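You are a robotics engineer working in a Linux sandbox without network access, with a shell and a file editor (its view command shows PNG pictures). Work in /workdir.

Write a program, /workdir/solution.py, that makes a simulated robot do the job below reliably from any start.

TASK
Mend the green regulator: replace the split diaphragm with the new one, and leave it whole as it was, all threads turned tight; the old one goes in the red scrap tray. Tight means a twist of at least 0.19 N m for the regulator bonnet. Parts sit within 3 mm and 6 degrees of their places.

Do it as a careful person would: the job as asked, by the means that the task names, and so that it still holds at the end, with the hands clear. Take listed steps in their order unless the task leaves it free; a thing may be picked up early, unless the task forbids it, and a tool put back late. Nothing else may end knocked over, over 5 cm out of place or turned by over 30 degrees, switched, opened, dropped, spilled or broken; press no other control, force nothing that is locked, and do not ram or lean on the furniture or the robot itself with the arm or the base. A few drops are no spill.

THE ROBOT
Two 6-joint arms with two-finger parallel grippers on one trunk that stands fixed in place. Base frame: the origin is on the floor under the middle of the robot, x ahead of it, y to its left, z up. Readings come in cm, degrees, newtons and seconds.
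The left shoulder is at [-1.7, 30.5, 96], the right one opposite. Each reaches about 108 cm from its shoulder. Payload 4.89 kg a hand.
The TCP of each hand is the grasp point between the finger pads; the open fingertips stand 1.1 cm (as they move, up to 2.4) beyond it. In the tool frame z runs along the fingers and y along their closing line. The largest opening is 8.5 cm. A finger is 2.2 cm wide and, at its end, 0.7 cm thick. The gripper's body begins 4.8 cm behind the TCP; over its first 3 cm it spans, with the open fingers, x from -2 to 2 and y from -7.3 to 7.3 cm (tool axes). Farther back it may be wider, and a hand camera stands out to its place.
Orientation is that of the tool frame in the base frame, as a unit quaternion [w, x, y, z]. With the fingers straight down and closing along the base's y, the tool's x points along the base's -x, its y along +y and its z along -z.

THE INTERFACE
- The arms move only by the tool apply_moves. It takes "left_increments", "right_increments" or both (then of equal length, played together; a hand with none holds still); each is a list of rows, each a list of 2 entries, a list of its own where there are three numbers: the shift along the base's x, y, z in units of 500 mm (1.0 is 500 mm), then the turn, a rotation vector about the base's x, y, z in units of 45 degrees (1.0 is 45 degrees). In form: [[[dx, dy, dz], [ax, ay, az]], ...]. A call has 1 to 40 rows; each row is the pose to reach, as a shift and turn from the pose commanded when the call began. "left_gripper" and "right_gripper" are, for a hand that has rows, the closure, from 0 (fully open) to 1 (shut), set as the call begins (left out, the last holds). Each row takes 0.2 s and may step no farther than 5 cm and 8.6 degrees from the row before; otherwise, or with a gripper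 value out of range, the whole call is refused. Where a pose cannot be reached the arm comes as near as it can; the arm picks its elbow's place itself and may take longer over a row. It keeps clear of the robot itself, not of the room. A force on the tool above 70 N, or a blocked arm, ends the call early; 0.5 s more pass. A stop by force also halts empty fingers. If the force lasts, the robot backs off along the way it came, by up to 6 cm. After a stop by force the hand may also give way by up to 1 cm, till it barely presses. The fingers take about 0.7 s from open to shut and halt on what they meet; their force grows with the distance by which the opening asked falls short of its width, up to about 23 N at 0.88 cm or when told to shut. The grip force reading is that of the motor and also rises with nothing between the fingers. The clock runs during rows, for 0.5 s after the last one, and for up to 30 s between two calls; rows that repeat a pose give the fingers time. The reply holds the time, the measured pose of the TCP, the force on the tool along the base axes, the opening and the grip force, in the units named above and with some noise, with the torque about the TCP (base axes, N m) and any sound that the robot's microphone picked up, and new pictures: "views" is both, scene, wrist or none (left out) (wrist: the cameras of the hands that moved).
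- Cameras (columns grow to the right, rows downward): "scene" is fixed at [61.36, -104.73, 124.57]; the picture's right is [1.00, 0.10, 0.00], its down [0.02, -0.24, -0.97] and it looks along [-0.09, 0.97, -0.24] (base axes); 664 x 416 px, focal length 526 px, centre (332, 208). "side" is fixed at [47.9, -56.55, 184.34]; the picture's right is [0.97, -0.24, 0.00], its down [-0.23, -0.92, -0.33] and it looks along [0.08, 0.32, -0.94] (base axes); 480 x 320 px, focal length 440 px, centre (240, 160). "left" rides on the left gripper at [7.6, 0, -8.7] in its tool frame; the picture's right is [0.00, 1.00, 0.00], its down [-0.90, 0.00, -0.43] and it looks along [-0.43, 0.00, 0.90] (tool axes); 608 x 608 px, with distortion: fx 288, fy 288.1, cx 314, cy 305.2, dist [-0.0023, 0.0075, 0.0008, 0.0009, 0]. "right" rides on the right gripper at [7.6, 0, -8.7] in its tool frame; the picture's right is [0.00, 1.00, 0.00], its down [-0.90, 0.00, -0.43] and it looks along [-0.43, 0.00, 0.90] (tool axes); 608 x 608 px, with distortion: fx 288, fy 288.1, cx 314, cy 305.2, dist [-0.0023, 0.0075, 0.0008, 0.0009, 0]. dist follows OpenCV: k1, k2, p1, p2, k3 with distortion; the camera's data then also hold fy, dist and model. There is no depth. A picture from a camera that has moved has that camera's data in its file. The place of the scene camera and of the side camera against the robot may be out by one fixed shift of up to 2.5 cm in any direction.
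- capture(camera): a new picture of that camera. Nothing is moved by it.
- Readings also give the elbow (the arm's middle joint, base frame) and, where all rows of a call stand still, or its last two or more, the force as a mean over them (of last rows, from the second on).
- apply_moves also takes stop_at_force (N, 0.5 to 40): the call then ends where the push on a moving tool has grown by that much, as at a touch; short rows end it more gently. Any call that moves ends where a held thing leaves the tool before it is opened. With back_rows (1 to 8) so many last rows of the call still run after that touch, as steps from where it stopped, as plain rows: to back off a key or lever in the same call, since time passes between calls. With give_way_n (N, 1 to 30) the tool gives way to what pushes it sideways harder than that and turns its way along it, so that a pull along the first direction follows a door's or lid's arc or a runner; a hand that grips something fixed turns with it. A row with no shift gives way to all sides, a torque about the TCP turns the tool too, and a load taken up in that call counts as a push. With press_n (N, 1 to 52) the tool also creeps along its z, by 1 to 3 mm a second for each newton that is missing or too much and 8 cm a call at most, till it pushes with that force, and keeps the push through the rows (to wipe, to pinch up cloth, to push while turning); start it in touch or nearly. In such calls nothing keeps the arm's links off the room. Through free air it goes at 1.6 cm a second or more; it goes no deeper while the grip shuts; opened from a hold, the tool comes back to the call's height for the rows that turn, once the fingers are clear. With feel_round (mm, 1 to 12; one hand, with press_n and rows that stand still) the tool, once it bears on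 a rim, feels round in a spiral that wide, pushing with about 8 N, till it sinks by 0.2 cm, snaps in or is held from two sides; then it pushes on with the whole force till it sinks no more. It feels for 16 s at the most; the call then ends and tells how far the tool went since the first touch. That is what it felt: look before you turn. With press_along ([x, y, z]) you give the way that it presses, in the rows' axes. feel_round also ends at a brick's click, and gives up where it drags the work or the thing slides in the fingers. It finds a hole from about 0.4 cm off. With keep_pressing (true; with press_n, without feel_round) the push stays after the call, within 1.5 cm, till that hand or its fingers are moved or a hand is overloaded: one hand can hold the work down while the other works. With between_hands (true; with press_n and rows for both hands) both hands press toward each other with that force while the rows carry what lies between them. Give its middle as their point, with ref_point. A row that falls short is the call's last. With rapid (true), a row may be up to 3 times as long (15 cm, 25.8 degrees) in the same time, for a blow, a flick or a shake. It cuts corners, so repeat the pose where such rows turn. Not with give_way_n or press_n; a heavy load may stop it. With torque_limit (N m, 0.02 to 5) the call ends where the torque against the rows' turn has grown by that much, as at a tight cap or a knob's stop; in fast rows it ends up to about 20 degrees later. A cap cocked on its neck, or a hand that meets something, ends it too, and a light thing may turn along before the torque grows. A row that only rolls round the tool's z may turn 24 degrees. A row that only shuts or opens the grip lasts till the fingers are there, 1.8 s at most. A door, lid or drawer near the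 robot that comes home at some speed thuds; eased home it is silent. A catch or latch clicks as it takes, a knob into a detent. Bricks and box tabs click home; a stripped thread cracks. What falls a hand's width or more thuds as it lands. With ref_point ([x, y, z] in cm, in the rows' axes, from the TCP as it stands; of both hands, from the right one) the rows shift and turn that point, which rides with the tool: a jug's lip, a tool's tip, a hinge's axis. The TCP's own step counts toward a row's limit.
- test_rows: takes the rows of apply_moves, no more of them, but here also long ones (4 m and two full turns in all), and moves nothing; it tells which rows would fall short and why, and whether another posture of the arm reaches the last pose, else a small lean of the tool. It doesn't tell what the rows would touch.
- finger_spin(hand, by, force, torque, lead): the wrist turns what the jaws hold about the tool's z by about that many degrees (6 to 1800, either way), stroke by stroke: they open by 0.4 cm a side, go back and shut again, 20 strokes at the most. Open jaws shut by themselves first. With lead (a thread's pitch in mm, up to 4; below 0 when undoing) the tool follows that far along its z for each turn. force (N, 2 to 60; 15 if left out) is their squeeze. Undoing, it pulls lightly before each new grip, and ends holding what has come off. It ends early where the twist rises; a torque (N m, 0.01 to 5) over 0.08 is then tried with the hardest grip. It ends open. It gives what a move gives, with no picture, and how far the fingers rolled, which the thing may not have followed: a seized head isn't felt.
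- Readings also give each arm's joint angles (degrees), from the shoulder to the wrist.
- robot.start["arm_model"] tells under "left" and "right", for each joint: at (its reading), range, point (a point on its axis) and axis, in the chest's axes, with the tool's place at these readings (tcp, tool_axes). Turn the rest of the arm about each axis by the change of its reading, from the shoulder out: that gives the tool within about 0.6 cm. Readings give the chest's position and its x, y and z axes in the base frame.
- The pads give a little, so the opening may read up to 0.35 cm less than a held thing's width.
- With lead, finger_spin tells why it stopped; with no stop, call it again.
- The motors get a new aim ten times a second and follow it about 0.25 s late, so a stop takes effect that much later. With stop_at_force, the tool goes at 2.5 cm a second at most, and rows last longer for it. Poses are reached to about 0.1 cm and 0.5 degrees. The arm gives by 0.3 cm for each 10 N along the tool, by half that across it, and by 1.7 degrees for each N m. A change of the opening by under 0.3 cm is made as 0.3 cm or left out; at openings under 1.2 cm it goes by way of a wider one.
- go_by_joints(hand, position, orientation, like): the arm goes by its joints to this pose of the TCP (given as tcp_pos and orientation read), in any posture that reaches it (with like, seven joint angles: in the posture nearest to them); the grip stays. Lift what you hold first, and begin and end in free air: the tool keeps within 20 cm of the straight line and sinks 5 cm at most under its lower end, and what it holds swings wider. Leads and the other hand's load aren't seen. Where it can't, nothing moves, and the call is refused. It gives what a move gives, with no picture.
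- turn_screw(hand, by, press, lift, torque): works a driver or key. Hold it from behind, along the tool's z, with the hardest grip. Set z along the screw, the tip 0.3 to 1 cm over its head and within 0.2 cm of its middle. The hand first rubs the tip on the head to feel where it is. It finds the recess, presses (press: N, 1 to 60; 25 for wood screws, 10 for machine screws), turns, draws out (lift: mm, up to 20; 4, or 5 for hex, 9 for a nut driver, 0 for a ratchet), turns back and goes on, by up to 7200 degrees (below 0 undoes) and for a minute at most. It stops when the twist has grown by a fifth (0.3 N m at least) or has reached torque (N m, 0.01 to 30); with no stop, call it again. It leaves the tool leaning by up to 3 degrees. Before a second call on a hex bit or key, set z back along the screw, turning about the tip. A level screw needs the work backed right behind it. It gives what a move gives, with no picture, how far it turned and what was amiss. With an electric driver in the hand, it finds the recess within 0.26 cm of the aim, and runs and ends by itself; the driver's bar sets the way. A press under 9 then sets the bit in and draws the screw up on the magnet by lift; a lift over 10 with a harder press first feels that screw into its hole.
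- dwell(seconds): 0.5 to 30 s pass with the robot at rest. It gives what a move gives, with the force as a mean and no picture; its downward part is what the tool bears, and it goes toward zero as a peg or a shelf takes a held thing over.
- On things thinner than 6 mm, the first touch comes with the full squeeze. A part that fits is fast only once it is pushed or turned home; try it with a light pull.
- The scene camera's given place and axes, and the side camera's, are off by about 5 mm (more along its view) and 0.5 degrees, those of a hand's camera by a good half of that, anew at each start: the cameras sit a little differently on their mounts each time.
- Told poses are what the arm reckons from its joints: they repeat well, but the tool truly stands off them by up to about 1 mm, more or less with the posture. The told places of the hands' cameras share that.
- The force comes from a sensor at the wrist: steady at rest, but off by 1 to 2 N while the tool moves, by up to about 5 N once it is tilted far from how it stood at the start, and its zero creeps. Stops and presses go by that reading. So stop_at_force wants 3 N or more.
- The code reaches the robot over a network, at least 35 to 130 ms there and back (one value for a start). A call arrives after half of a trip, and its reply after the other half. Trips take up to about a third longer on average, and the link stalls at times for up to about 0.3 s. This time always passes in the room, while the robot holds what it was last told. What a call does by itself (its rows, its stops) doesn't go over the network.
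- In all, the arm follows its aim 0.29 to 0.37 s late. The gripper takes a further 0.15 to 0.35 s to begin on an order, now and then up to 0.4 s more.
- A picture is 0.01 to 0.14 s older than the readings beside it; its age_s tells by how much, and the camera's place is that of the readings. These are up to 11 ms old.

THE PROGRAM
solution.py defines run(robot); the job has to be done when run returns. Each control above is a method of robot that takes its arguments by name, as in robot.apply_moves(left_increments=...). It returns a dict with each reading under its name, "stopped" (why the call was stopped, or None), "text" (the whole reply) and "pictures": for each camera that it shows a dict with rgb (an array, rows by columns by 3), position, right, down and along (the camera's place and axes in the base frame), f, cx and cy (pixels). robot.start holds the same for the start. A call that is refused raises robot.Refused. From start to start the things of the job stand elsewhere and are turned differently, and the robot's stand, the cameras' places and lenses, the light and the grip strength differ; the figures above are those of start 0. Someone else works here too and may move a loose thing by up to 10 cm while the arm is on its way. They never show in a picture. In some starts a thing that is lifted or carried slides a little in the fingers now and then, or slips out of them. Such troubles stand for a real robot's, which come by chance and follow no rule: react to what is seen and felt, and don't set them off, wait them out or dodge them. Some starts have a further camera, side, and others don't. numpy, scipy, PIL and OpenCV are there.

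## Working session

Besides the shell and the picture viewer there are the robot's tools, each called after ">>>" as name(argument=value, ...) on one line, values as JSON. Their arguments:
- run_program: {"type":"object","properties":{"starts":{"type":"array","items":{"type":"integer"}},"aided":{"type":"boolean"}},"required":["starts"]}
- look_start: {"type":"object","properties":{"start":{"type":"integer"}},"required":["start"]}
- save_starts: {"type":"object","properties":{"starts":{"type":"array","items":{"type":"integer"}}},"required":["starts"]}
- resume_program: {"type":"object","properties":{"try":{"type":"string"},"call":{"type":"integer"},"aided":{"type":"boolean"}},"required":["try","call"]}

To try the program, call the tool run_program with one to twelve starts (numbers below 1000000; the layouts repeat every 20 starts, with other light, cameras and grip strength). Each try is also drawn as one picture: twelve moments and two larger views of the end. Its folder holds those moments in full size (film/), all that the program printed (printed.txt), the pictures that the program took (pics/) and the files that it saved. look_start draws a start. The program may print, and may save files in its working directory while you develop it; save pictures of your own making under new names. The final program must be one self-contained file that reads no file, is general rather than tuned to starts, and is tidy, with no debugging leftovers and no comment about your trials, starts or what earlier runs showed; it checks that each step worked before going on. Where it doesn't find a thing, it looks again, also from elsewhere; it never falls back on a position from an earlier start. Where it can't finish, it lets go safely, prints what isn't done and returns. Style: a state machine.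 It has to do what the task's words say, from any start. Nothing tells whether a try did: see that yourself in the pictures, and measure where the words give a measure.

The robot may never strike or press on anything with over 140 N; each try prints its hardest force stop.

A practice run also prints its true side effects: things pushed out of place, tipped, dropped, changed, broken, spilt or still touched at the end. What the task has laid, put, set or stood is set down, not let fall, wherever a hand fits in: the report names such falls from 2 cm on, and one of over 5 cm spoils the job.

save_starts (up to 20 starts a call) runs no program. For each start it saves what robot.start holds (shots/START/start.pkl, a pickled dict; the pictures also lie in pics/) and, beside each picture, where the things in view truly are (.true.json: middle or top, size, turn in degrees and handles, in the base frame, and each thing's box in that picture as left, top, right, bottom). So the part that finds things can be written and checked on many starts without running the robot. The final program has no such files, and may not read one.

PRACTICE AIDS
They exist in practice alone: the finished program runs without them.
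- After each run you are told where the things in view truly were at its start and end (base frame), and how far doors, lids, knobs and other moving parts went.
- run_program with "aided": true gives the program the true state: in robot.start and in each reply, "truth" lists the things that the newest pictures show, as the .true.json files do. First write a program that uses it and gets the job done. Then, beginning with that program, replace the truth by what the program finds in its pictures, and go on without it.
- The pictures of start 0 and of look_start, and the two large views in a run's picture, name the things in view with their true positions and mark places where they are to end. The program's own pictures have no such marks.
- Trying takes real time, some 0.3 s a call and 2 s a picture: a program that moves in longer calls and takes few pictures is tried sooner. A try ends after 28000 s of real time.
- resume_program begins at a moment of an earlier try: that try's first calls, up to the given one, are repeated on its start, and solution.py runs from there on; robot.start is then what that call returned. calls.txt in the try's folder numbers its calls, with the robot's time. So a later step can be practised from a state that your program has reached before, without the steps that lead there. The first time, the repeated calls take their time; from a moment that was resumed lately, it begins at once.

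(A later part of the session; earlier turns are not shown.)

```bash
cd /workdir && ls -la . src dev && cat src/a_parts.py
```

```text
.:
total 44
drwxr-xr-x  8 agent agent  4096 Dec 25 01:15 .
drwxr-xr-x 22 root  root   4096 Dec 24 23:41 ..
drwxr-xr-x  2 agent agent  4096 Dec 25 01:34 dev
drwxr-xr-x  2 agent agent  4096 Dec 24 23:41 pics
drwxr-xr-x 16 agent agent  4096 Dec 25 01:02 runs
drwxr-xr-x 22 agent agent  4096 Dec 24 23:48 shots
-rw-r--r--  1 agent agent 10695 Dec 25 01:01 solution.py
drwxr-xr-x  2 agent agent  4096 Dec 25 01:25 src
drwxr-xr-x  3 agent agent  4096 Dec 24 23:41 start0

dev:
total 22344
drwxr-xr-x 2 agent agent    4096 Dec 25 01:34 .
drwxr-xr-x 8 agent agent    4096 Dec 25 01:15 ..
-rw-r--r-- 1 agent agent 2207369 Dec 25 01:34 a.png
-rw-r--r-- 1 agent agent    9877 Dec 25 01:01 aided.py
-rw-r--r-- 1 agent agent 3785408 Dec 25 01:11 b.png
-rw-r--r-- 1 agent agent    2266 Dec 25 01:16 colstat.py
-rw-r--r-- 1 agent agent    2387 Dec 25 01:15 core0.py
-rw-r--r-- 1 agent agent    3235 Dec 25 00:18 lib.py
-rw-r--r-- 1 agent agent 3945620 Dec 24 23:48 m_left.png
-rw-r--r-- 1 agent agent 4165516 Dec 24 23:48 m_right.png
-rw-r--r-- 1 agent agent 4241675 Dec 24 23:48 m_scene.png
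-rw-r--r-- 1 agent agent 4433926 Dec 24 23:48 m_side.png
-rw-r--r-- 1 agent agent     602 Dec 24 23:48 mont.py
-rw-r--r-- 1 agent agent    2553 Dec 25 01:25 off.py
-rw-r--r-- 1 agent agent    1393 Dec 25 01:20 ov.py
-rw-r--r-- 1 agent agent     132 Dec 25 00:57 pk.py
-rw-r--r-- 1 agent agent    1535 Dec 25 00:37 rect.py
-rw-r--r-- 1 agent agent    1752 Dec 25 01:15 shapefit.py
-rw-r--r-- 1 agent agent     796 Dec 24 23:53 sheet.py
-rw-r--r-- 1 agent agent     827 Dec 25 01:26 t1.py
-rw-r--r-- 1 agent agent    1664 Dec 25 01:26 t2.py
-rw-r--r-- 1 agent agent    1707 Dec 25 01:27 t3.py
-rw-r--r-- 1 agent agent    1996 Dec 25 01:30 t4.py
-rw-r--r-- 1 agent agent    1017 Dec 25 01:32 t5.py
-rw-r--r-- 1 agent agent    1030 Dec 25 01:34 t6.py
-rw-r--r-- 1 agent agent    1308 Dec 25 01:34 t7.py

src:
total 48
drwxr-xr-x 2 agent agent  4096 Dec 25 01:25 .
drwxr-xr-x 8 agent agent  4096 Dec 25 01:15 ..
-rw-r--r-- 1 agent agent  9870 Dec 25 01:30 a_parts.py
-rw-r--r-- 1 agent agent 14396 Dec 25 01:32 b_vision.py
-rw-r--r-- 1 agent agent  8297 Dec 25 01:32 c_scene.py
"""Replace the split diaphragm of the green regulator.

One arm does the work, guided by the camera on its hand.  It unscrews the bonnet,
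parks the inner parts on the bench, lays the old diaphragm in the scrap tray, builds
the regulator up again on the new diaphragm and screws the bonnet tight.

Lengths are in cm, angles in degrees, forces in N and torques in N m.
"""
from collections import Counter
from dataclasses import dataclass, replace
from enum import Enum, auto
from functools import cached_property
from itertools import product

import cv2
import numpy as np
from scipy.ndimage import gaussian_filter1d
from scipy.optimize import least_squares
from scipy.spatial.transform import Rotation

UP = np.array([0.0, 0.0, 1.0])
LEVEL = np.array([1.0, 1.0, 0.0])


class Trouble(Exception):
    """The job cannot go on."""


class Dropped(Exception):
    """The part is no longer between the fingers."""


# ------------------------------------------------------------------ geometry

def heading(angle):
    return np.array([np.cos(np.radians(angle)), np.sin(np.radians(angle)), 0.0])


def bearing(vector):
    return float(np.degrees(np.arctan2(vector[1], vector[0])))


def wrapped(angle):
    return (angle + 180) % 360 - 180


def length(vector):
    return np.linalg.norm(vector, axis=-1)


def level_axes(angle):
    """Axes, as columns, that are turned by this angle about the vertical."""
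    return np.column_stack([heading(angle), heading(angle + 90), UP])


def lattice(*ticks):
    return np.stack(np.meshgrid(*ticks, indexing='ij'), axis=-1)


def rings(profile, count=60):
    """Points on the circles (radius, height) round the z axis."""
    angles = np.linspace(0, 2 * np.pi, count, endpoint=False)
    return np.concatenate([np.column_stack([r * np.cos(angles), r * np.sin(angles), np.full(count, h)])
                           for r, h in profile])


def gap_beyond(*excess):
    """Signed distance to a solid, from how far a point lies beyond each pair of its faces."""
    return np.sqrt(sum(np.maximum(e, 0) ** 2 for e in excess)) + np.minimum(np.maximum.reduce(excess), 0)


def gap_to_box(points, middle, half):
    return gap_beyond(*(np.abs(points - middle) - half).T)


def gap_to_tube(points, inner, outer, low, high):
    radial, height = np.hypot(points[:, 0], points[:, 1]), points[:, 2]
    across = np.maximum(radial - outer, inner - radial) if inner else radial - outer
    return gap_beyond(across, np.maximum(height - high, low - height))


@dataclass(frozen=True, eq=False)
class Pose:
    """Where a round part is: the middle of its underside and the way its axis points."""
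    foot: np.ndarray
    axis: np.ndarray = None

    def __post_init__(self):
        object.__setattr__(self, 'axis', UP if self.axis is None else self.axis / length(self.axis))

    @property
    def tilt(self):
        return float(np.degrees(np.arccos(np.clip(self.axis[2], -1, 1))))

    @cached_property
    def axes(self):
        hinge = heading(bearing(self.axis) + 90)
        return Rotation.from_rotvec(hinge * self.tilt, degrees=True).as_matrix()

    def at(self, height):
        return self.foot + height * self.axis

    def place(self, points):
        return self.foot + points @ self.axes.T


@dataclass(frozen=True, eq=False)
class Stance:
    """A pose of the hand.  The fingers close along a level line.

    At no tilt they point down and the camera looks along the yaw; a tilt swings the
    fingertips towards the yaw and brings the camera lower.
    """
    position: np.ndarray
    yaw: float
    tilt: float = 0.0

    @cached_property
    def axes(self):
        return Rotation.from_euler('ZY', [self.yaw, 180 - self.tilt], degrees=True).as_matrix()

    def shifted(self, shift):
        return replace(self, position=self.position + shift)

    def backed(self, distance):
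        return self.shifted(-distance * self.axes[:, 2])

    def at_height(self, z):
        return replace(self, position=self.position * LEVEL + z * UP)

    def place(self, points):
        return self.position + points @ self.axes.T

    def carry(self, hold):
        """The pose of a part that has the pose `hold` in the tool's frame."""
        return Pose(self.place(hold.foot), self.axes @ hold.axis)

    def hold_of(self, pose):
        return Pose((pose.foot - self.position) @ self.axes, pose.axis @ self.axes)

    def way_to(self, goal, step=3.5, turn=7.0):
        """Evenly spaced stances up to the goal, without this one."""
        shift, yaw, tilt = goal.position - self.position, goal.yaw - self.yaw, goal.tilt - self.tilt
        count = int(np.ceil(max(length(shift) / step, np.hypot(yaw, tilt) / turn, 1)))
        return [Stance(self.position + f * shift, self.yaw + f * yaw, self.tilt + f * tilt)
                for f in np.arange(1, count + 1) / count]


# ------------------------------------------------------------------ the parts

@dataclass(frozen=True, eq=False)
class Part:
    """A round part of the regulator.  Its own heights count from its foot."""
    name: str
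    pieces: tuple       # convex pieces from the foot up: (colour, ((radius, height), ...))
    seat: float         # height of its foot over the bench when it is in its place
    entry: float        # the same, where it begins to enter that place
    width: float        # thickness where it is gripped
    waist: float        # height of the middle of the gripped stretch
    tips: float         # height that the fingertips go down to

    @cached_property
    def profile(self):
        return np.array([circle for _, circles in self.pieces for circle in circles])

    @cached_property
    def radius(self):
        return self.profile[:, 0].max()

    @cached_property
    def height(self):
        return self.profile[:, 1].max()

    @cached_property
    def colour(self):
        return self.pieces[0][0]

    @cached_property
    def piece_points(self):
        return [rings(circles) for _, circles in self.pieces]

    @cached_property
    def skin(self):
        return rings(self.profile, 16)

    def middle(self, pose):
        return pose.at(self.height / 2)

    def top(self, pose):
        return pose.place(self.skin)[:, 2].max()

    def bottom(self, pose):
        return pose.place(self.skin)[:, 2].min()

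    def gap(self, pose, points):
        """Distance of points from the part, each piece taken as the cone frustum that it spans."""
        local = (points - pose.foot) @ pose.axes
        gaps = []
        for _, circles in self.pieces:
            radii, heights = np.array(circles).T
            gaps.append(gap_to_tube(local, 0, np.interp(local[:, 2], heights, radii), heights[0], heights[-1]))
        return np.min(gaps, axis=0)


def diaphragm(name, colour):
    return Part(name, ((colour, ((3.13, 0.0), (3.13, 0.23))),
                       ('brass', ((0.49, 0.23), (0.49, 2.3), (0.39, 2.4)))),
                seat=8.8, entry=9.6, width=1.0, waist=1.4, tips=0.5)


OLD = diaphragm('split diaphragm', 'brown')
NEW = diaphragm('new diaphragm', 'black')
PLATE = Part('pressure plate', (('metal', ((2.16, 0.0), (2.16, 0.22))),
                                ('neutral', ((0.85, 0.22), (0.85, 1.2), (0.68, 1.38)))),
             seat=9.0, entry=11.2, width=1.69, waist=0.9, tips=0.4)
SPRING = Part('range spring', (('red', ((1.11, 0.0), (1.2, 0.11), (1.2, 3.14), (1.11, 3.25))),),
              seat=9.2, entry=11.2, width=2.47, waist=2.2, tips=1.2)
BUTTON = Part('spring button', (('cream', ((0.75, 0.0), (0.85, 0.72))),
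                                ('cream', ((1.33, 0.72), (1.33, 1.49), (1.22, 1.6)))),
              seat=11.8, entry=12.5, width=2.66, waist=1.15, tips=0.6)
BONNET = Part('bonnet', (('green', ((4.15, 0.0), (4.15, 0.86), (1.9, 2.8))),
                         ('green', ((1.98, 2.8), (1.98, 5.0), (1.86, 5.15))),
                         ('neutral', ((0.9, 5.2),))),
              seat=8.9, entry=13.4, width=3.93, waist=4.1, tips=3.15)

AS_FOUND = (OLD, PLATE, SPRING, BUTTON, BONNET)
MENDED = (NEW, PLATE, SPRING, BUTTON, BONNET)

THREAD_PITCH = 0.15
THREAD_LENGTH = 0.45
TIGHT = 0.29            # the twist that the bonnet is turned to; the job asks for at least 0.19


# ------------------------------------------------------------------ the hand

FULL_OPENING = 8.5
PAD_HALF_WIDTH = 1.1


def fingertip(opening):
    """How far the fingertips stand beyond the tool point."""
    return float(np.interp(opening, (1.7, 2.9, 4.25, 5.9, 8.5), (2.41, 2.34, 2.21, 1.9, 1.1)))


def finger_blocks(opening):
    """Corners, in the tool's frame, of convex blocks that enclose the fingers and their links."""
    face, tip = opening / 2, fingertip(opening)
    pad = product((-1.1, 1.1), (face, face + 0.7), (tip, tip - 3.8))
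    back = product((-1.2, 1.2), (face + 0.3, face + 1.5), (tip - 0.6, tip - 4.5))
    links = [*product((-2, 2), (face - 0.1, face + 3.4), (tip - 4.2,)), *product((-2, 2), (0, 7.3), (-8,))]
    blocks = [np.array(list(block)) for block in (pad, back, links)]
    return blocks + [block * (1, -1, 1) for block in blocks]


def hand_points(opening):
    """Points over the outside of the hand, in the tool's frame; all but the fingers with a margin."""
    face, tip = opening / 2, fingertip(opening)
    half = [*product((-1.1, 0, 1.1), (face, face + 0.7), (tip,)),
            *product((-1.2, 0, 1.2), (face, face + 0.75, face + 1.5), tip - np.array([0.6, 1.6, 2.6, 3.6]))]
    for outer, z in np.linspace((face + 3.7, tip - 4.4), (7.6, -9.8), 5):
        half += product((-2.3, 0, 2.3), np.linspace(0, outer, 5), (min(z, -2.3),))
    half += product((-5.9, -4.3, -2.7), (0.8, 2.4), (-8.0, -10.5, -13.0))
    half += product((4.5, 6.0, 7.5, 9.0, 10.6), (0.6, 1.8), (-8.0, -10.2, -12.6))
    wrist = rings([(4.3, -10), (4.3, -13), (4.5, -16)] + [(7.0, -z) for z in (20, 24, 28, 32)], 14)
    return np.concatenate([half, np.array(half) * (1, -1, 1), wrist])
```

```bash
cd /workdir && cat src/b_vision.py
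```

```text
# ------------------------------------------------------------------ seeing

# Bounds on log(red / green), log(blue / green) and log brightness, the bench being grey of brightness 1.
COLOURS = {
    'bench': [((-0.08, -0.055, -0.60), (0.07, 0.08, 0.50))],
    'green': [((-2.00, -1.00, -2.00), (-0.27, -0.17, 1.00))],
    'red': [((0.38, -0.60, -2.00), (2.00, 0.15, 1.00))],
    'brass': [((0.04, -2.00, -1.50), (0.45, -0.40, 1.00))],
    'brown': [((0.11, -0.46, -1.20), (0.38, -0.18, 0.30))],
    'black': [((-0.14, -0.14, -2.50), (0.14, 0.14, -0.50))],
    'cream': [((-0.10, -0.22, 0.18), (0.12, 0.10, 2.00))],
    'metal': [((-0.08, -0.24, -0.80), (0.14, -0.04, 2.00)), ((-0.12, -0.24, 0.30), (0.14, 0.12, 2.00))],
    'neutral': [((-0.16, -0.30, -1.00), (0.20, 0.12, 2.00))],
}
COLOUR_FRINGE = (0.06, 0.06, 0.2)
SURE = 0.6              # share of its outline that a picture has to bear out for a part to count as seen


def traits(rgb):
    red, green, blue = np.moveaxis(np.log(rgb + 0.05), -1, 0)
    return red - green, blue - green, (red + green + blue) / 3


def likeness(rgb, colour):
    """From 0 to 1, how well pixels match a named colour."""
    values = traits(rgb)
    return np.max([np.prod([np.clip(np.minimum(value - low, high - value) / fringe + 0.5, 0, 1)
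                            for value, low, high, fringe in zip(values, *bounds, COLOUR_FRINGE)], axis=0)
                   for bounds in COLOURS[colour]], axis=0)


class View:
    """A picture and the camera that took it."""

    def __init__(self, picture, mount_error=(0,) * 6):
        self.picture = picture
        self.rgb = picture['rgb'].astype(np.float32) / 128
        self.size = np.array(self.rgb.shape[1::-1])
        self.hidden = np.zeros(self.rgb.shape[:2], np.uint8)
        self.remount(mount_error)

    def remount(self, error):
        """Correct the told place of the camera by a shift and a turn in its own axes."""
        told = np.column_stack([self.picture[name] for name in ('right', 'down', 'along')])
        self.position = self.picture['position'] + told @ error[:3]
        self.axes = told @ Rotation.from_rotvec(error[3:], degrees=True).as_matrix()

    def depth(self, points):
        return np.maximum((points - self.position) @ self.axes[:, 2], 0.01)

    def project(self, points):
        lens = self.picture
        x, y = np.moveaxis((points - self.position) @ self.axes[:, :2], -1, 0) / self.depth(points)
        k1, k2, p1, p2, k3 = lens.get('dist', (0,) * 5)
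        r2 = np.minimum(x * x + y * y, 4)
        gain = 1 + r2 * (k1 + r2 * (k2 + r2 * k3))
        x, y = x * gain + 2 * p1 * x * y + p2 * (r2 + 2 * x * x), y * gain + 2 * p2 * x * y + p1 * (r2 + 2 * y * y)
        return np.stack([lens['f'] * x + lens['cx'], lens.get('fy', lens['f']) * y + lens['cy']], axis=-1)

    def mask(self, points):
        """The pixels covered by the convex solid that these points span, and a margin."""
        covered, points = np.zeros_like(self.hidden), points[self.depth(points) > 1]
        if len(points):
            hull = cv2.convexHull(np.round(self.project(points)).astype(np.int32))
            cv2.polylines(cv2.fillConvexPoly(covered, hull, 1), [hull], True, 1, 5)
        return covered

    def hide(self, points):
        self.hidden |= self.mask(points)

    def shows(self, pixels):
        inside = np.clip(pixels, 2, self.size - 3)
        column, row = np.moveaxis(np.round(inside).astype(int), -1, 0)
        return (inside == pixels).all(axis=-1) & (self.hidden[row, column] == 0)

    def sample(self, pixels):
        grid = pixels.reshape(len(pixels), -1, 2).astype(np.float32)
        rgb = cv2.remap(self.rgb, grid, None, cv2.INTER_LINEAR, borderMode=cv2.BORDER_REPLICATE)
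        return rgb.reshape(pixels.shape[:-1] + (3,))

    def balance(self, bench_points):
        """Scale the colours so that the bench is grey of brightness 1."""
        pixels = self.project(bench_points)
        rgb = self.sample(pixels)[self.shows(pixels)] + 0.01
        rgb = rgb[rgb.max(axis=1) < 1.5 * rgb.min(axis=1)]
        if len(rgb) >= 20:
            self.rgb /= np.median(rgb / rgb[:, 1:2], axis=0) * np.median(rgb[:, 1])


def mosaic(views, points):
    """Mean colour at a grid of points over the views that show each, and whether any does."""
    total, count = 0.0, 0
    for view in views:
        pixels = view.project(points)
        shown = view.shows(pixels)
        total, count = total + shown[..., None] * view.sample(pixels), count + shown
    return total / np.maximum(count, 1)[..., None], count > 0


def blobs(views, points, colour, radius, count, ignore=None):
    """The points that all views together show best as the middle of a blob of this colour and size.

    What shows on the flat thing spanned by the points `ignore` doesn't count.
    """
    votes = np.zeros(len(points))
    for view in views:
        usable = (view.hidden if ignore is None else view.hidden | view.mask(ignore)) == 0
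        rgb = cv2.blur(view.rgb, (3, 3))
        layers = [likeness(rgb, colour), *(value / fringe for value, fringe in zip(traits(rgb), COLOUR_FRINGE)), 1]
        table = cv2.integral(np.dstack([usable * layer for layer in layers]).astype(float))
        pixels = view.project(points)
        shown = view.shows(pixels)
        pixels, size = pixels[shown], view.picture['f'] * radius / view.depth(points[shown])[:, None]

        def box_sums(scale):
            left, top = np.clip(np.round(pixels - scale * size), 0, view.size).astype(int).T
            right, bottom = np.clip(np.round(pixels + scale * size) + 1, 0, view.size).astype(int).T
            return table[bottom, right] - table[top, right] - table[bottom, left] + table[top, left]

        core, ring = box_sums(0.85), box_sums(1.7) - box_sums(1.15)
        filled = np.clip(core[:, -1] / (1.7 * size[:, 0]) ** 2, 0, 1)
        core, ring = (sums[:, :-1] / np.maximum(sums[:, -1:], 1) for sums in (core, ring))
        contrast = length(core[:, 1:] - ring[:, 1:])
        votes[shown] += filled * (core[:, 0] - 0.7 * ring[:, 0]) * contrast / (contrast + 1)
    found = []
    while len(found) < count and len(votes) and votes.max() > 0.05:
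        found.append(points[votes.argmax()])
        votes[length(points - found[-1]) < 1.5 * radius] = 0
    return found


def outline(view, part, pose):
    """Points along the outline of each piece of a part that its other pieces leave in sight.

    Gives the points, the outward normals in the picture, and the piece that each belongs to.
    """
    hulls = []
    for local in part.piece_points:
        points = pose.place(local)
        pixels = view.project(points)
        order = cv2.convexHull(pixels.astype(np.float32), returnPoints=False)[:, 0]
        points, pixels = points[order], pixels[order]
        sides = np.roll(pixels, -1, axis=0) - pixels
        lengths = np.maximum(length(sides), 1e-6)
        normals = sides[:, ::-1] * (1, -1) / lengths[:, None]
        run = np.concatenate([[0], np.cumsum(lengths)])
        stations = np.linspace(0, run[-1], int(np.clip(run[-1] / 3, 16, 72)), endpoint=False)
        side = np.searchsorted(run, stations, 'right') - 1
        share = ((stations - run[side]) / lengths[side])[:, None]
        samples = points[side] * (1 - share) + np.roll(points, -1, axis=0)[side] * share
        hulls.append((samples, normals[side], normals, (normals * pixels).sum(axis=1)))
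    eye = (view.position - pose.foot) @ pose.axis
    result = []
    for i, (samples, normals, _, _) in enumerate(hulls):
        pixels, clear = view.project(samples), np.ones(len(samples), bool)
        for k, (_, _, walls, offsets) in enumerate(hulls):
            in_front = (eye > part.pieces[max(i, k)][1][0][1]) == (k > i)
            if k != i and (in_front or part.pieces[k][0] == part.pieces[i][0]):
                clear &= (pixels @ walls.T - offsets).max(axis=1) > 1.5
        result.append((samples[clear], normals[clear], np.full(clear.sum(), i)))
    return [np.concatenate(column) for column in zip(*result)]


@dataclass
class Edges:
    """What a picture shows along the outline of a part."""
    points: np.ndarray      # on the outline
    normals: np.ndarray     # outward, in the picture
    offsets: np.ndarray     # of the edge found, in pixels along the normal
    merits: np.ndarray      # from 0 to 1: how sharp that edge is and how right the colour inside it
    in_sight: float         # share of the outline that nothing hides


def find_edges(view, part, pose, reach, scene=None):
    """Look for the part's edges up to `reach` pixels from where this pose puts them."""
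    points, normals, owners = outline(view, part, pose)
    pixels = view.project(points)
    seen = view.shows(pixels)
    if scene is not None and seen.any():
        seen[seen] = scene.in_sight(points[seen], view.position, part)
    if seen.sum() < 6:
        return Edges(np.zeros((0, 3)), np.zeros((0, 2)), np.zeros(0), np.zeros(0), 0.0)
    points, normals, owners, pixels = points[seen], normals[seen], owners[seen], pixels[seen]
    steps = np.arange(-reach - 3, reach + 3.1, 0.5)
    lines = pixels[:, None] + steps[:, None] * normals[:, None]
    along = (normals[:, ::-1] * (1, -1))[:, None]
    rgb = (view.sample(lines - along) + view.sample(lines) + view.sample(lines + along)) / 3
    slope = 2 * length(gaussian_filter1d(rgb, 1.5, axis=1, order=1))
    match = np.zeros(slope.shape)
    for i, (colour, _) in enumerate(part.pieces):
        match[owners == i] = likeness(rgb[owners == i], colour)
    inside = np.maximum(np.roll(match, 3, axis=1), np.roll(match, 6, axis=1))
    crest = (slope >= np.roll(slope, 1, axis=1)) & (slope > np.roll(slope, -1, axis=1))
    merit = inside * np.clip(slope / 0.03 - 0.5, 0, 1) * crest * (np.abs(steps) <= reach) * view.shows(lines)
    appeal = merit * np.sqrt(slope) * (1 - 0.5 * np.roll(match, -5, axis=1)) * np.exp(-(steps / reach) ** 2)
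    rows, best = np.arange(len(points)), np.clip(appeal.argmax(axis=1), 1, len(steps) - 2)
    before, peak, after = (slope[rows, best + k] for k in (-1, 0, 1))
    offsets = steps[best] + np.clip(0.25 * (before - after) / np.minimum(before - 2 * peak + after, -1e-9), -0.5, 0.5)
    return Edges(points, normals, offsets, merit[rows, best], float(seen.mean()))


@dataclass
class Sighting:
    pose: Pose
    score: float            # share of the outline in sight that the pictures bear out
    in_sight: float

    @property
    def sure(self):
        return self.score >= SURE


def freedom(shifts, turns=()):
    """The ways a pose may vary, each as long as the variation to be expected."""
    return np.array([[*shift, 0, 0, 0] for shift in shifts] + [[0, 0, 0, *np.radians(turn)] for turn in turns])


SLIDING = freedom(np.diag([1.0, 1.0, 0])[:2])
SHIFTING = freedom(np.eye(3))
TUMBLING = freedom(np.eye(3), 25 * np.eye(3))


def fit(views, part, pose, ways, scene=None, reaches=(7, 5, 3, 2)):
    """Move a pose in the given ways till the part's outline lies on the edges in the pictures."""
    spent = np.zeros(len(ways) + 1)
    for reach in reaches:
        pivot, slopes, offsets, merits = pose.at(part.waist), [], [], []
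        for view in views:
            edges = find_edges(view, part, pose, reach, scene)
            motions = ways[:, None, :3] + np.cross(ways[:, None, 3:], edges.points - pivot)
            flow = (view.project(edges.points + 0.01 * motions) - view.project(edges.points)) / 0.01
            swelling = np.full(len(edges.points), 0.3)      # blur makes a part look a little larger or smaller
            slopes.append(np.column_stack([*(flow * edges.normals).sum(axis=-1), swelling]))
            offsets.append(edges.offsets - 0.3 * spent[-1])
            merits.append(edges.merits)
        slopes, offsets, merits = np.concatenate(slopes), np.concatenate(offsets), np.concatenate(merits)
        if merits.sum() < 4:
            return Sighting(pose, 0.0, len(merits) and edges.in_sight)
        step = np.zeros(len(spent))
        for tolerance in (reach, reach / 2, reach / 4, reach / 4):
            weights = merits / (1 + ((offsets - slopes @ step) / tolerance) ** 2) * 100 / len(merits)
            step = np.linalg.solve(slopes.T * weights @ slopes + np.eye(len(spent)), slopes.T * weights @ offsets - spent)
        spent += step
        shift, turn = np.split(step[:-1] @ ways, 2)
        axis = Rotation.from_rotvec(turn).apply(pose.axis)
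        pose = Pose(pivot + shift - part.waist * axis, axis)
    found = [find_edges(view, part, pose, 3, scene) for view in views]
    in_sight = float(np.mean([edges.in_sight for edges in found]))
    agreement = np.concatenate([edges.merits * np.exp(-(edges.offsets / 1.5) ** 2) for edges in found])
    return Sighting(pose, float(agreement.mean() * min(in_sight / 0.5, 1)) if in_sight else 0.0, in_sight)


def best_fit(views, part, guesses, ways, scene=None):
    """Fit from several guesses, and go on with the most promising."""
    rough = [fit(views, part, guess, ways, scene, reaches=(9, 5)) for guess in guesses]
    rough.sort(key=lambda sighting: -sighting.score)
    fine = [fit(views, part, sighting.pose, ways, scene) for sighting in rough[:4]]
    return max(fine, key=lambda sighting: sighting.score, default=Sighting(None, 0.0, 0.0))


def calibrate(views, bonnet_foot):
    """The hand camera's mount error and the bonnet's place, from views of it from several sides.

    The bonnet's height is taken as known.
    """
    unknowns = np.zeros(8)

    def foot_at(values):
        return bonnet_foot + (*values[6:], 0)

    for reach in (12, 8, 5, 3, 2):
        foot = foot_at(unknowns)
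        found = [find_edges(view, BONNET, Pose(foot), reach) for view in views]
        targets = [view.project(e.points) + e.offsets[:, None] * e.normals for view, e in zip(views, found)]

        def misfit(values):
            terms = [values[:6] / 0.3]
            for view, edges, target in zip(views, found, targets):
                view.remount(values[:6])
                errors = view.project(edges.points + foot_at(values) - foot) - target
                terms.append((errors * edges.normals).sum(axis=1) * edges.merits)
            return np.concatenate(terms)

        unknowns = least_squares(misfit, unknowns, loss='cauchy', f_scale=max(reach / 6, 0.4), max_nfev=12).x
        for view in views:
            view.remount(unknowns[:6])
    return unknowns[:6], foot_at(unknowns)
```

```bash
cd /workdir && cat src/c_scene.py && cat dev/off.py
```

```text
# ------------------------------------------------------------------ the bench and what stands on it

class Scene:
    """What is known of the bench.  Its frame has the regulator's axis at bench level as its
    origin, x along the regulator's nozzle and y towards the back."""

    CELL = 0.4
    BODY_TUBES = ((0, 1.5, 0, 3.2), (0, 2.8, 3.2, 6), (0, 3.2, 6, 8.3), (0, 3.75, 8.3, 8.7), (3.22, 3.75, 8.3, 9.6))
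    BODY_BOXES = (((0, 0, 0.3), (5.4, 4.5, 0.3)), ((4.8, 0, 7.3), (1.85, 0.55, 0.55)),
                  ((0, -3.6, 5.1), (1.5, 1.2, 0.5)),
                  *(((x, y, 0.7), (0.6, 0.6, 0.3)) for x in (-4.2, 4.2) for y in (-3.3, 3.3)))
    TRAY_HALF = np.array([7.0, 6.0])
    TRAY_WALL, TRAY_FLOOR, TRAY_RIM = 0.5, 0.4, 3.0
    LEAFLET_HALF_WIDTH, LEAFLET_TOP, LEAFLET_DEPTH, LEAFLET_LEAN = 21.5, 27.0, 20.0, 20.0

    def __init__(self, origin, angle):
        self.origin, self.axes, self.back = origin, level_axes(angle), angle + 90
        self.grid = self.place(lattice(np.arange(-44, 44, self.CELL), np.arange(-26, 34, self.CELL), [0.0])[:, :, 0])
        self.bench_points = self.place(lattice(np.arange(-25, 25.0), np.arange(-12, 2.0), [0.0]).reshape(-1, 3))
        self.to_edge = None         # for each cell of the grid, how far it lies within the bench top
        self.tray = None            # middle at bench level and axes
        self.leaflet = None         # middle of its front foot line and axes
        self.poses = {part: self.seat(part) for part in AS_FOUND}

    def place(self, points):
        return self.origin + np.asarray(points, float) @ self.axes.T

    def seat(self, part):
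        return Pose(self.origin + part.seat * UP)

    # ---- mapping

    def map_bench(self, views):
        """Find the rectangle of the bench top; tell whether it was seen."""
        rgb, seen = mosaic(views, self.grid)
        bare = (likeness(cv2.blur(rgb, (3, 3)), 'bench') > 0.5) & seen
        bare = cv2.morphologyEx(bare.astype(np.uint8), cv2.MORPH_OPEN, np.ones((7, 7), np.uint8))
        _, labels, sizes, _ = cv2.connectedComponentsWithStats(bare)
        bare = (bare > 0) & (sizes[labels, cv2.CC_STAT_AREA] * self.CELL ** 2 > 80)
        if not bare.any():
            return False
        spans = [np.flatnonzero(counts > 0.3 * counts.max()) for counts in (bare.sum(axis=1), bare.sum(axis=0))]
        low, high = np.array([(span[0], span[-1]) for span in spans]).T
        cells = lattice(*map(np.arange, bare.shape))
        self.to_edge = self.CELL * np.minimum(cells - low, high - cells).min(axis=-1)
        self.bench_points = self.grid[::3, ::3][bare[::3, ::3]]
        return True

    def map_leaflet(self, views):
        """Find the line along which the white leaflet stands on the bench."""
        rgb, seen = mosaic(views, self.grid)
        brightness = np.log(rgb.mean(axis=-1) + 0.05)
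        step = np.roll(brightness, -1, axis=1) - np.roll(brightness, 1, axis=1)
        onset = (step > 0.15) & (step >= np.roll(step, 1, axis=1)) & (step > np.roll(step, -1, axis=1))
        onset &= np.roll(likeness(rgb, 'cream'), -2, axis=1) * np.roll(likeness(rgb, 'bench'), 4, axis=1) > 0.3
        points = self.grid[onset & seen & ((self.grid - self.origin) @ self.axes[:, 1] > 0)]
        best = np.zeros((0, 3))
        for angle in self.back + np.arange(-30, 30.1, 1.0):
            depths = points @ heading(angle)
            together = np.abs(depths[:, None] - depths) < self.CELL
            if len(points) and together.sum(axis=1).max() > len(best):
                best = points[together[together.sum(axis=1).argmax()]]
        if len(best) * self.CELL > 12:
            along = np.linalg.svd(best - best.mean(axis=0), full_matrices=False)[2][0]
            axes = level_axes(bearing(along * np.sign(along @ self.axes[:, 0])))
            ends = np.percentile((best - best.mean(axis=0)) @ axes[:, 0], (1, 99))
            spare = max(2 * self.LEAFLET_HALF_WIDTH - np.ptp(ends), 0)
            middle = best.mean(axis=0) + ends.mean() * axes[:, 0] - self.CELL * axes[:, 1]
            self.leaflet = middle, axes, np.ptp(ends) / 2 + spare + 0.5

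    def find_tray(self, views):
        """Look for the tray's red rectangle at the height of its rim; tell whether it was seen."""
        rgb, seen = mosaic(views, self.grid + self.TRAY_RIM * UP)
        evidence = ((2 * likeness(rgb, 'red') - 1) * seen).astype(np.float32)
        ticks = np.arange(-28, 29) * self.CELL
        best = 0.55, None
        for angle in np.arange(-90, 90, 3.0):
            beyond = (np.abs(lattice(ticks, ticks) @ level_axes(angle)[:2, :2]) - self.TRAY_HALF).max(axis=-1)
            inside, around = (beyond < 0) & (beyond > -2), (beyond >= 0) & (beyond < 1.6)
            kernel = (inside / inside.sum() - around / around.sum()) / 2
            response = cv2.filter2D(evidence, -1, kernel, borderType=cv2.BORDER_CONSTANT)
            if response.max() > best[0]:
                middle = self.grid.reshape(-1, 3)[response.argmax()]
                best = response.max(), (middle, self.axes @ level_axes(angle))
        self.tray = best[1] or self.tray
        return best[1] is not None

    # ---- room

    def gap(self, points, skip=()):
        """Distance of points from all that stands on the bench, but for the parts to skip."""
        local = (points - self.origin) @ self.axes
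        gaps = [gap_to_tube(local, *tube) for tube in self.BODY_TUBES]
        gaps += [gap_to_box(local, *box) for box in self.BODY_BOXES]
        gaps += [part.gap(pose, points) for part, pose in self.poses.items() if part not in skip]
        if self.tray:
            wall = np.abs(self.tray_depth(points) - self.TRAY_WALL / 2) - self.TRAY_WALL / 2
            gaps.append(gap_beyond(wall, local[:, 2] - self.TRAY_RIM))
        if self.leaflet:
            middle, axes, half_width = self.leaflet
            along, behind, height = ((points - middle) @ axes).T
            lean = np.radians(self.LEAFLET_LEAN)
            gaps.append(gap_beyond(np.abs(along) - half_width, height * np.sin(lean) - behind * np.cos(lean),
                                   height - self.LEAFLET_TOP, behind - self.LEAFLET_DEPTH))
        return np.min(gaps, axis=0)

    def leaflet_face(self):
        """Points over the leaflet's printed face, whose pictures are easily taken for the parts."""
        if not self.leaflet:
            return None
        middle, axes, half_width = self.leaflet
        points = lattice(np.linspace(-half_width, half_width, 25), [0.0], np.linspace(0, self.LEAFLET_TOP, 20))
        points[..., 1] = points[..., 2] * np.tan(np.radians(self.LEAFLET_LEAN))
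        return middle + points.reshape(-1, 3) @ axes.T

    def tray_depth(self, points):
        """How far points lie within the tray's outline, seen from above."""
        middle, axes = self.tray
        return -gap_beyond(*(np.abs((points - middle) @ axes[:, :2]) - self.TRAY_HALF).T)

    def in_sight(self, points, eye, part):
        """Which points of a part nothing else hides from the eye."""
        steps = np.array([0.25, 0.45, 0.65, 0.9, 1.3, 1.8, 2.4, 3.1, 4, 5, 6.2, 7.6, 9.2, 11])
        rays = (eye - points) / length(eye - points)[:, None]
        probes = points[:, None] + steps[:, None] * rays[:, None]
        beneath = [other for other in self.poses if other.seat < part.seat and self.seated(other)]
        gaps = self.gap(probes.reshape(-1, 3), skip=[part, *beneath])
        return gaps.reshape(len(points), -1).min(axis=1) > 0.03

    # ---- where the parts are

    def on_regulator(self, part):
        if part not in self.poses:
            return False
        offset = part.middle(self.poses[part]) - self.origin
        return length(offset[:2]) < 4.5 and offset[2] > 7

    def seated(self, part):
        if part not in self.poses:
            return False
        offset = self.poses[part].foot - self.seat(part).foot
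        rise = 0.25 + THREAD_LENGTH * (part is BONNET)
        return length(offset[:2]) < 0.25 and -0.25 < offset[2] < rise and self.poses[part].tilt < 5

    def in_tray(self, part):
        if part not in self.poses or not self.tray:
            return False
        pose = self.poses[part]
        low = part.bottom(pose) < self.origin[2] + self.TRAY_FLOOR + 0.5
        return low and self.tray_depth(pose.place(part.skin)).min() > 0
import sys,glob,pickle,time,os; sys.path.insert(0,'/workdir/dev')
exec(''.join(open('/workdir/src/'+f).read() for f in ('a_parts.py','b_vision.py','c_scene.py')))
from colstat import FIX
np.set_printoptions(precision=2,suppress=True,linewidth=200)
BY={'regulator bonnet':BONNET,'spring button':BUTTON,'range spring':SPRING,'pressure plate':PLATE,'split diaphragm':OLD,'new diaphragm':NEW}
OPEN={'regulator bonnet':5.8,'spring button':4.2,'range spring':4.0,'pressure plate':3.2,'split diaphragm':2.6,'new diaphragm':2.6}
CT=np.array([[0,1,0],[-.9025,0,-.4307],[-.4307,0,.9025]]).T
def load(f,fix=np.zeros(6),opening=8.5):
    p,_,T,h=pickle.load(open(f,'rb')); v=View(p,np.array(fix))
    A=np.column_stack([p[n] for n in ('right','down','along')])@CT.T
    pos=p['position']-A@([7.65,0,-8.77] if h=='left' else [7.67,0.03,-8.63])
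    st=Stance(pos,bearing(A[:,1])-90,np.degrees(np.arctan2(A[:,2]@heading(bearing(A[:,1])-90),-A[2,2])))
    for b in finger_blocks(opening): v.hide(st.place(b))
    return v,st,T
def tpose(t): return Pose(np.array(t['centre'][:2]+[t['foot_top_z'][0]]))
def draw(v,part,pose,scene=None,S=300,w=None,txt=''):
    c=v.project(part.middle(pose)); w=w or 3.2*part.radius*v.picture['f']/v.depth(part.middle(pose))+20
    M=np.float32([[S/w,0,S/2-c[0]*S/w],[0,S/w,S/2-c[1]*S/w]])
    im=v.picture['rgb'][:,:,::-1].copy(); im[v.hidden>0,0]=120
    im=cv2.warpAffine(im,M,(S,S),flags=cv2.INTER_CUBIC)
    e=find_edges(v,part,pose,3,scene); px=v.project(e.points)
    for p,n,o,m in zip(px,e.normals,e.offsets,e.merits):
        a=np.int32((M[:,:2]@p+M[:,2])*16); b=np.int32((M[:,:2]@(p+o*n)+M[:,2])*16)
        cv2.circle(im,tuple(a),20,(0,int(255*m),255-int(255*m)),-1,cv2.LINE_AA,4)
        if m>0.2: cv2.line(im,tuple(a),tuple(b),(255,0,255),1,cv2.LINE_AA,4)
    cv2.putText(im,txt,(3,14),0,0.45,(0,255,255),1); return im
def sheet(ims,n,f='/workdir/dev/a.png'):
    ims=ims+[ims[0]*0]*(-len(ims)%n); cv2.imwrite(f,np.vstack([np.hstack(ims[i:i+n]) for i in range(0,len(ims),n)]))
def setup(run):
    fs=sorted(glob.glob(f'/workdir/runs/{run}/*survey.pkl'))[:3]+sorted(glob.glob(f'/workdir/runs/{run}/*cal.pkl'))
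    D=[load(f) for f in fs]; V=[d[0] for d in D]; T=D[0][2]; true=tpose(T['regulator bonnet']).foot
    fix,foot=calibrate(V,true+[.3,-.4,0])
    dz=true[2]-foot[2]; A=np.column_stack([V[0].picture[n] for n in ('right','down','along')])
    fix[:3]+=A.T@UP*dz; foot[2]+=dz
    for v in V: v.remount(fix)
    sc=Scene(foot-BONNET.seat*UP,-45)
    for v in V: v.balance(sc.bench_points)
    return sc,fix,V,T,true,dz
```

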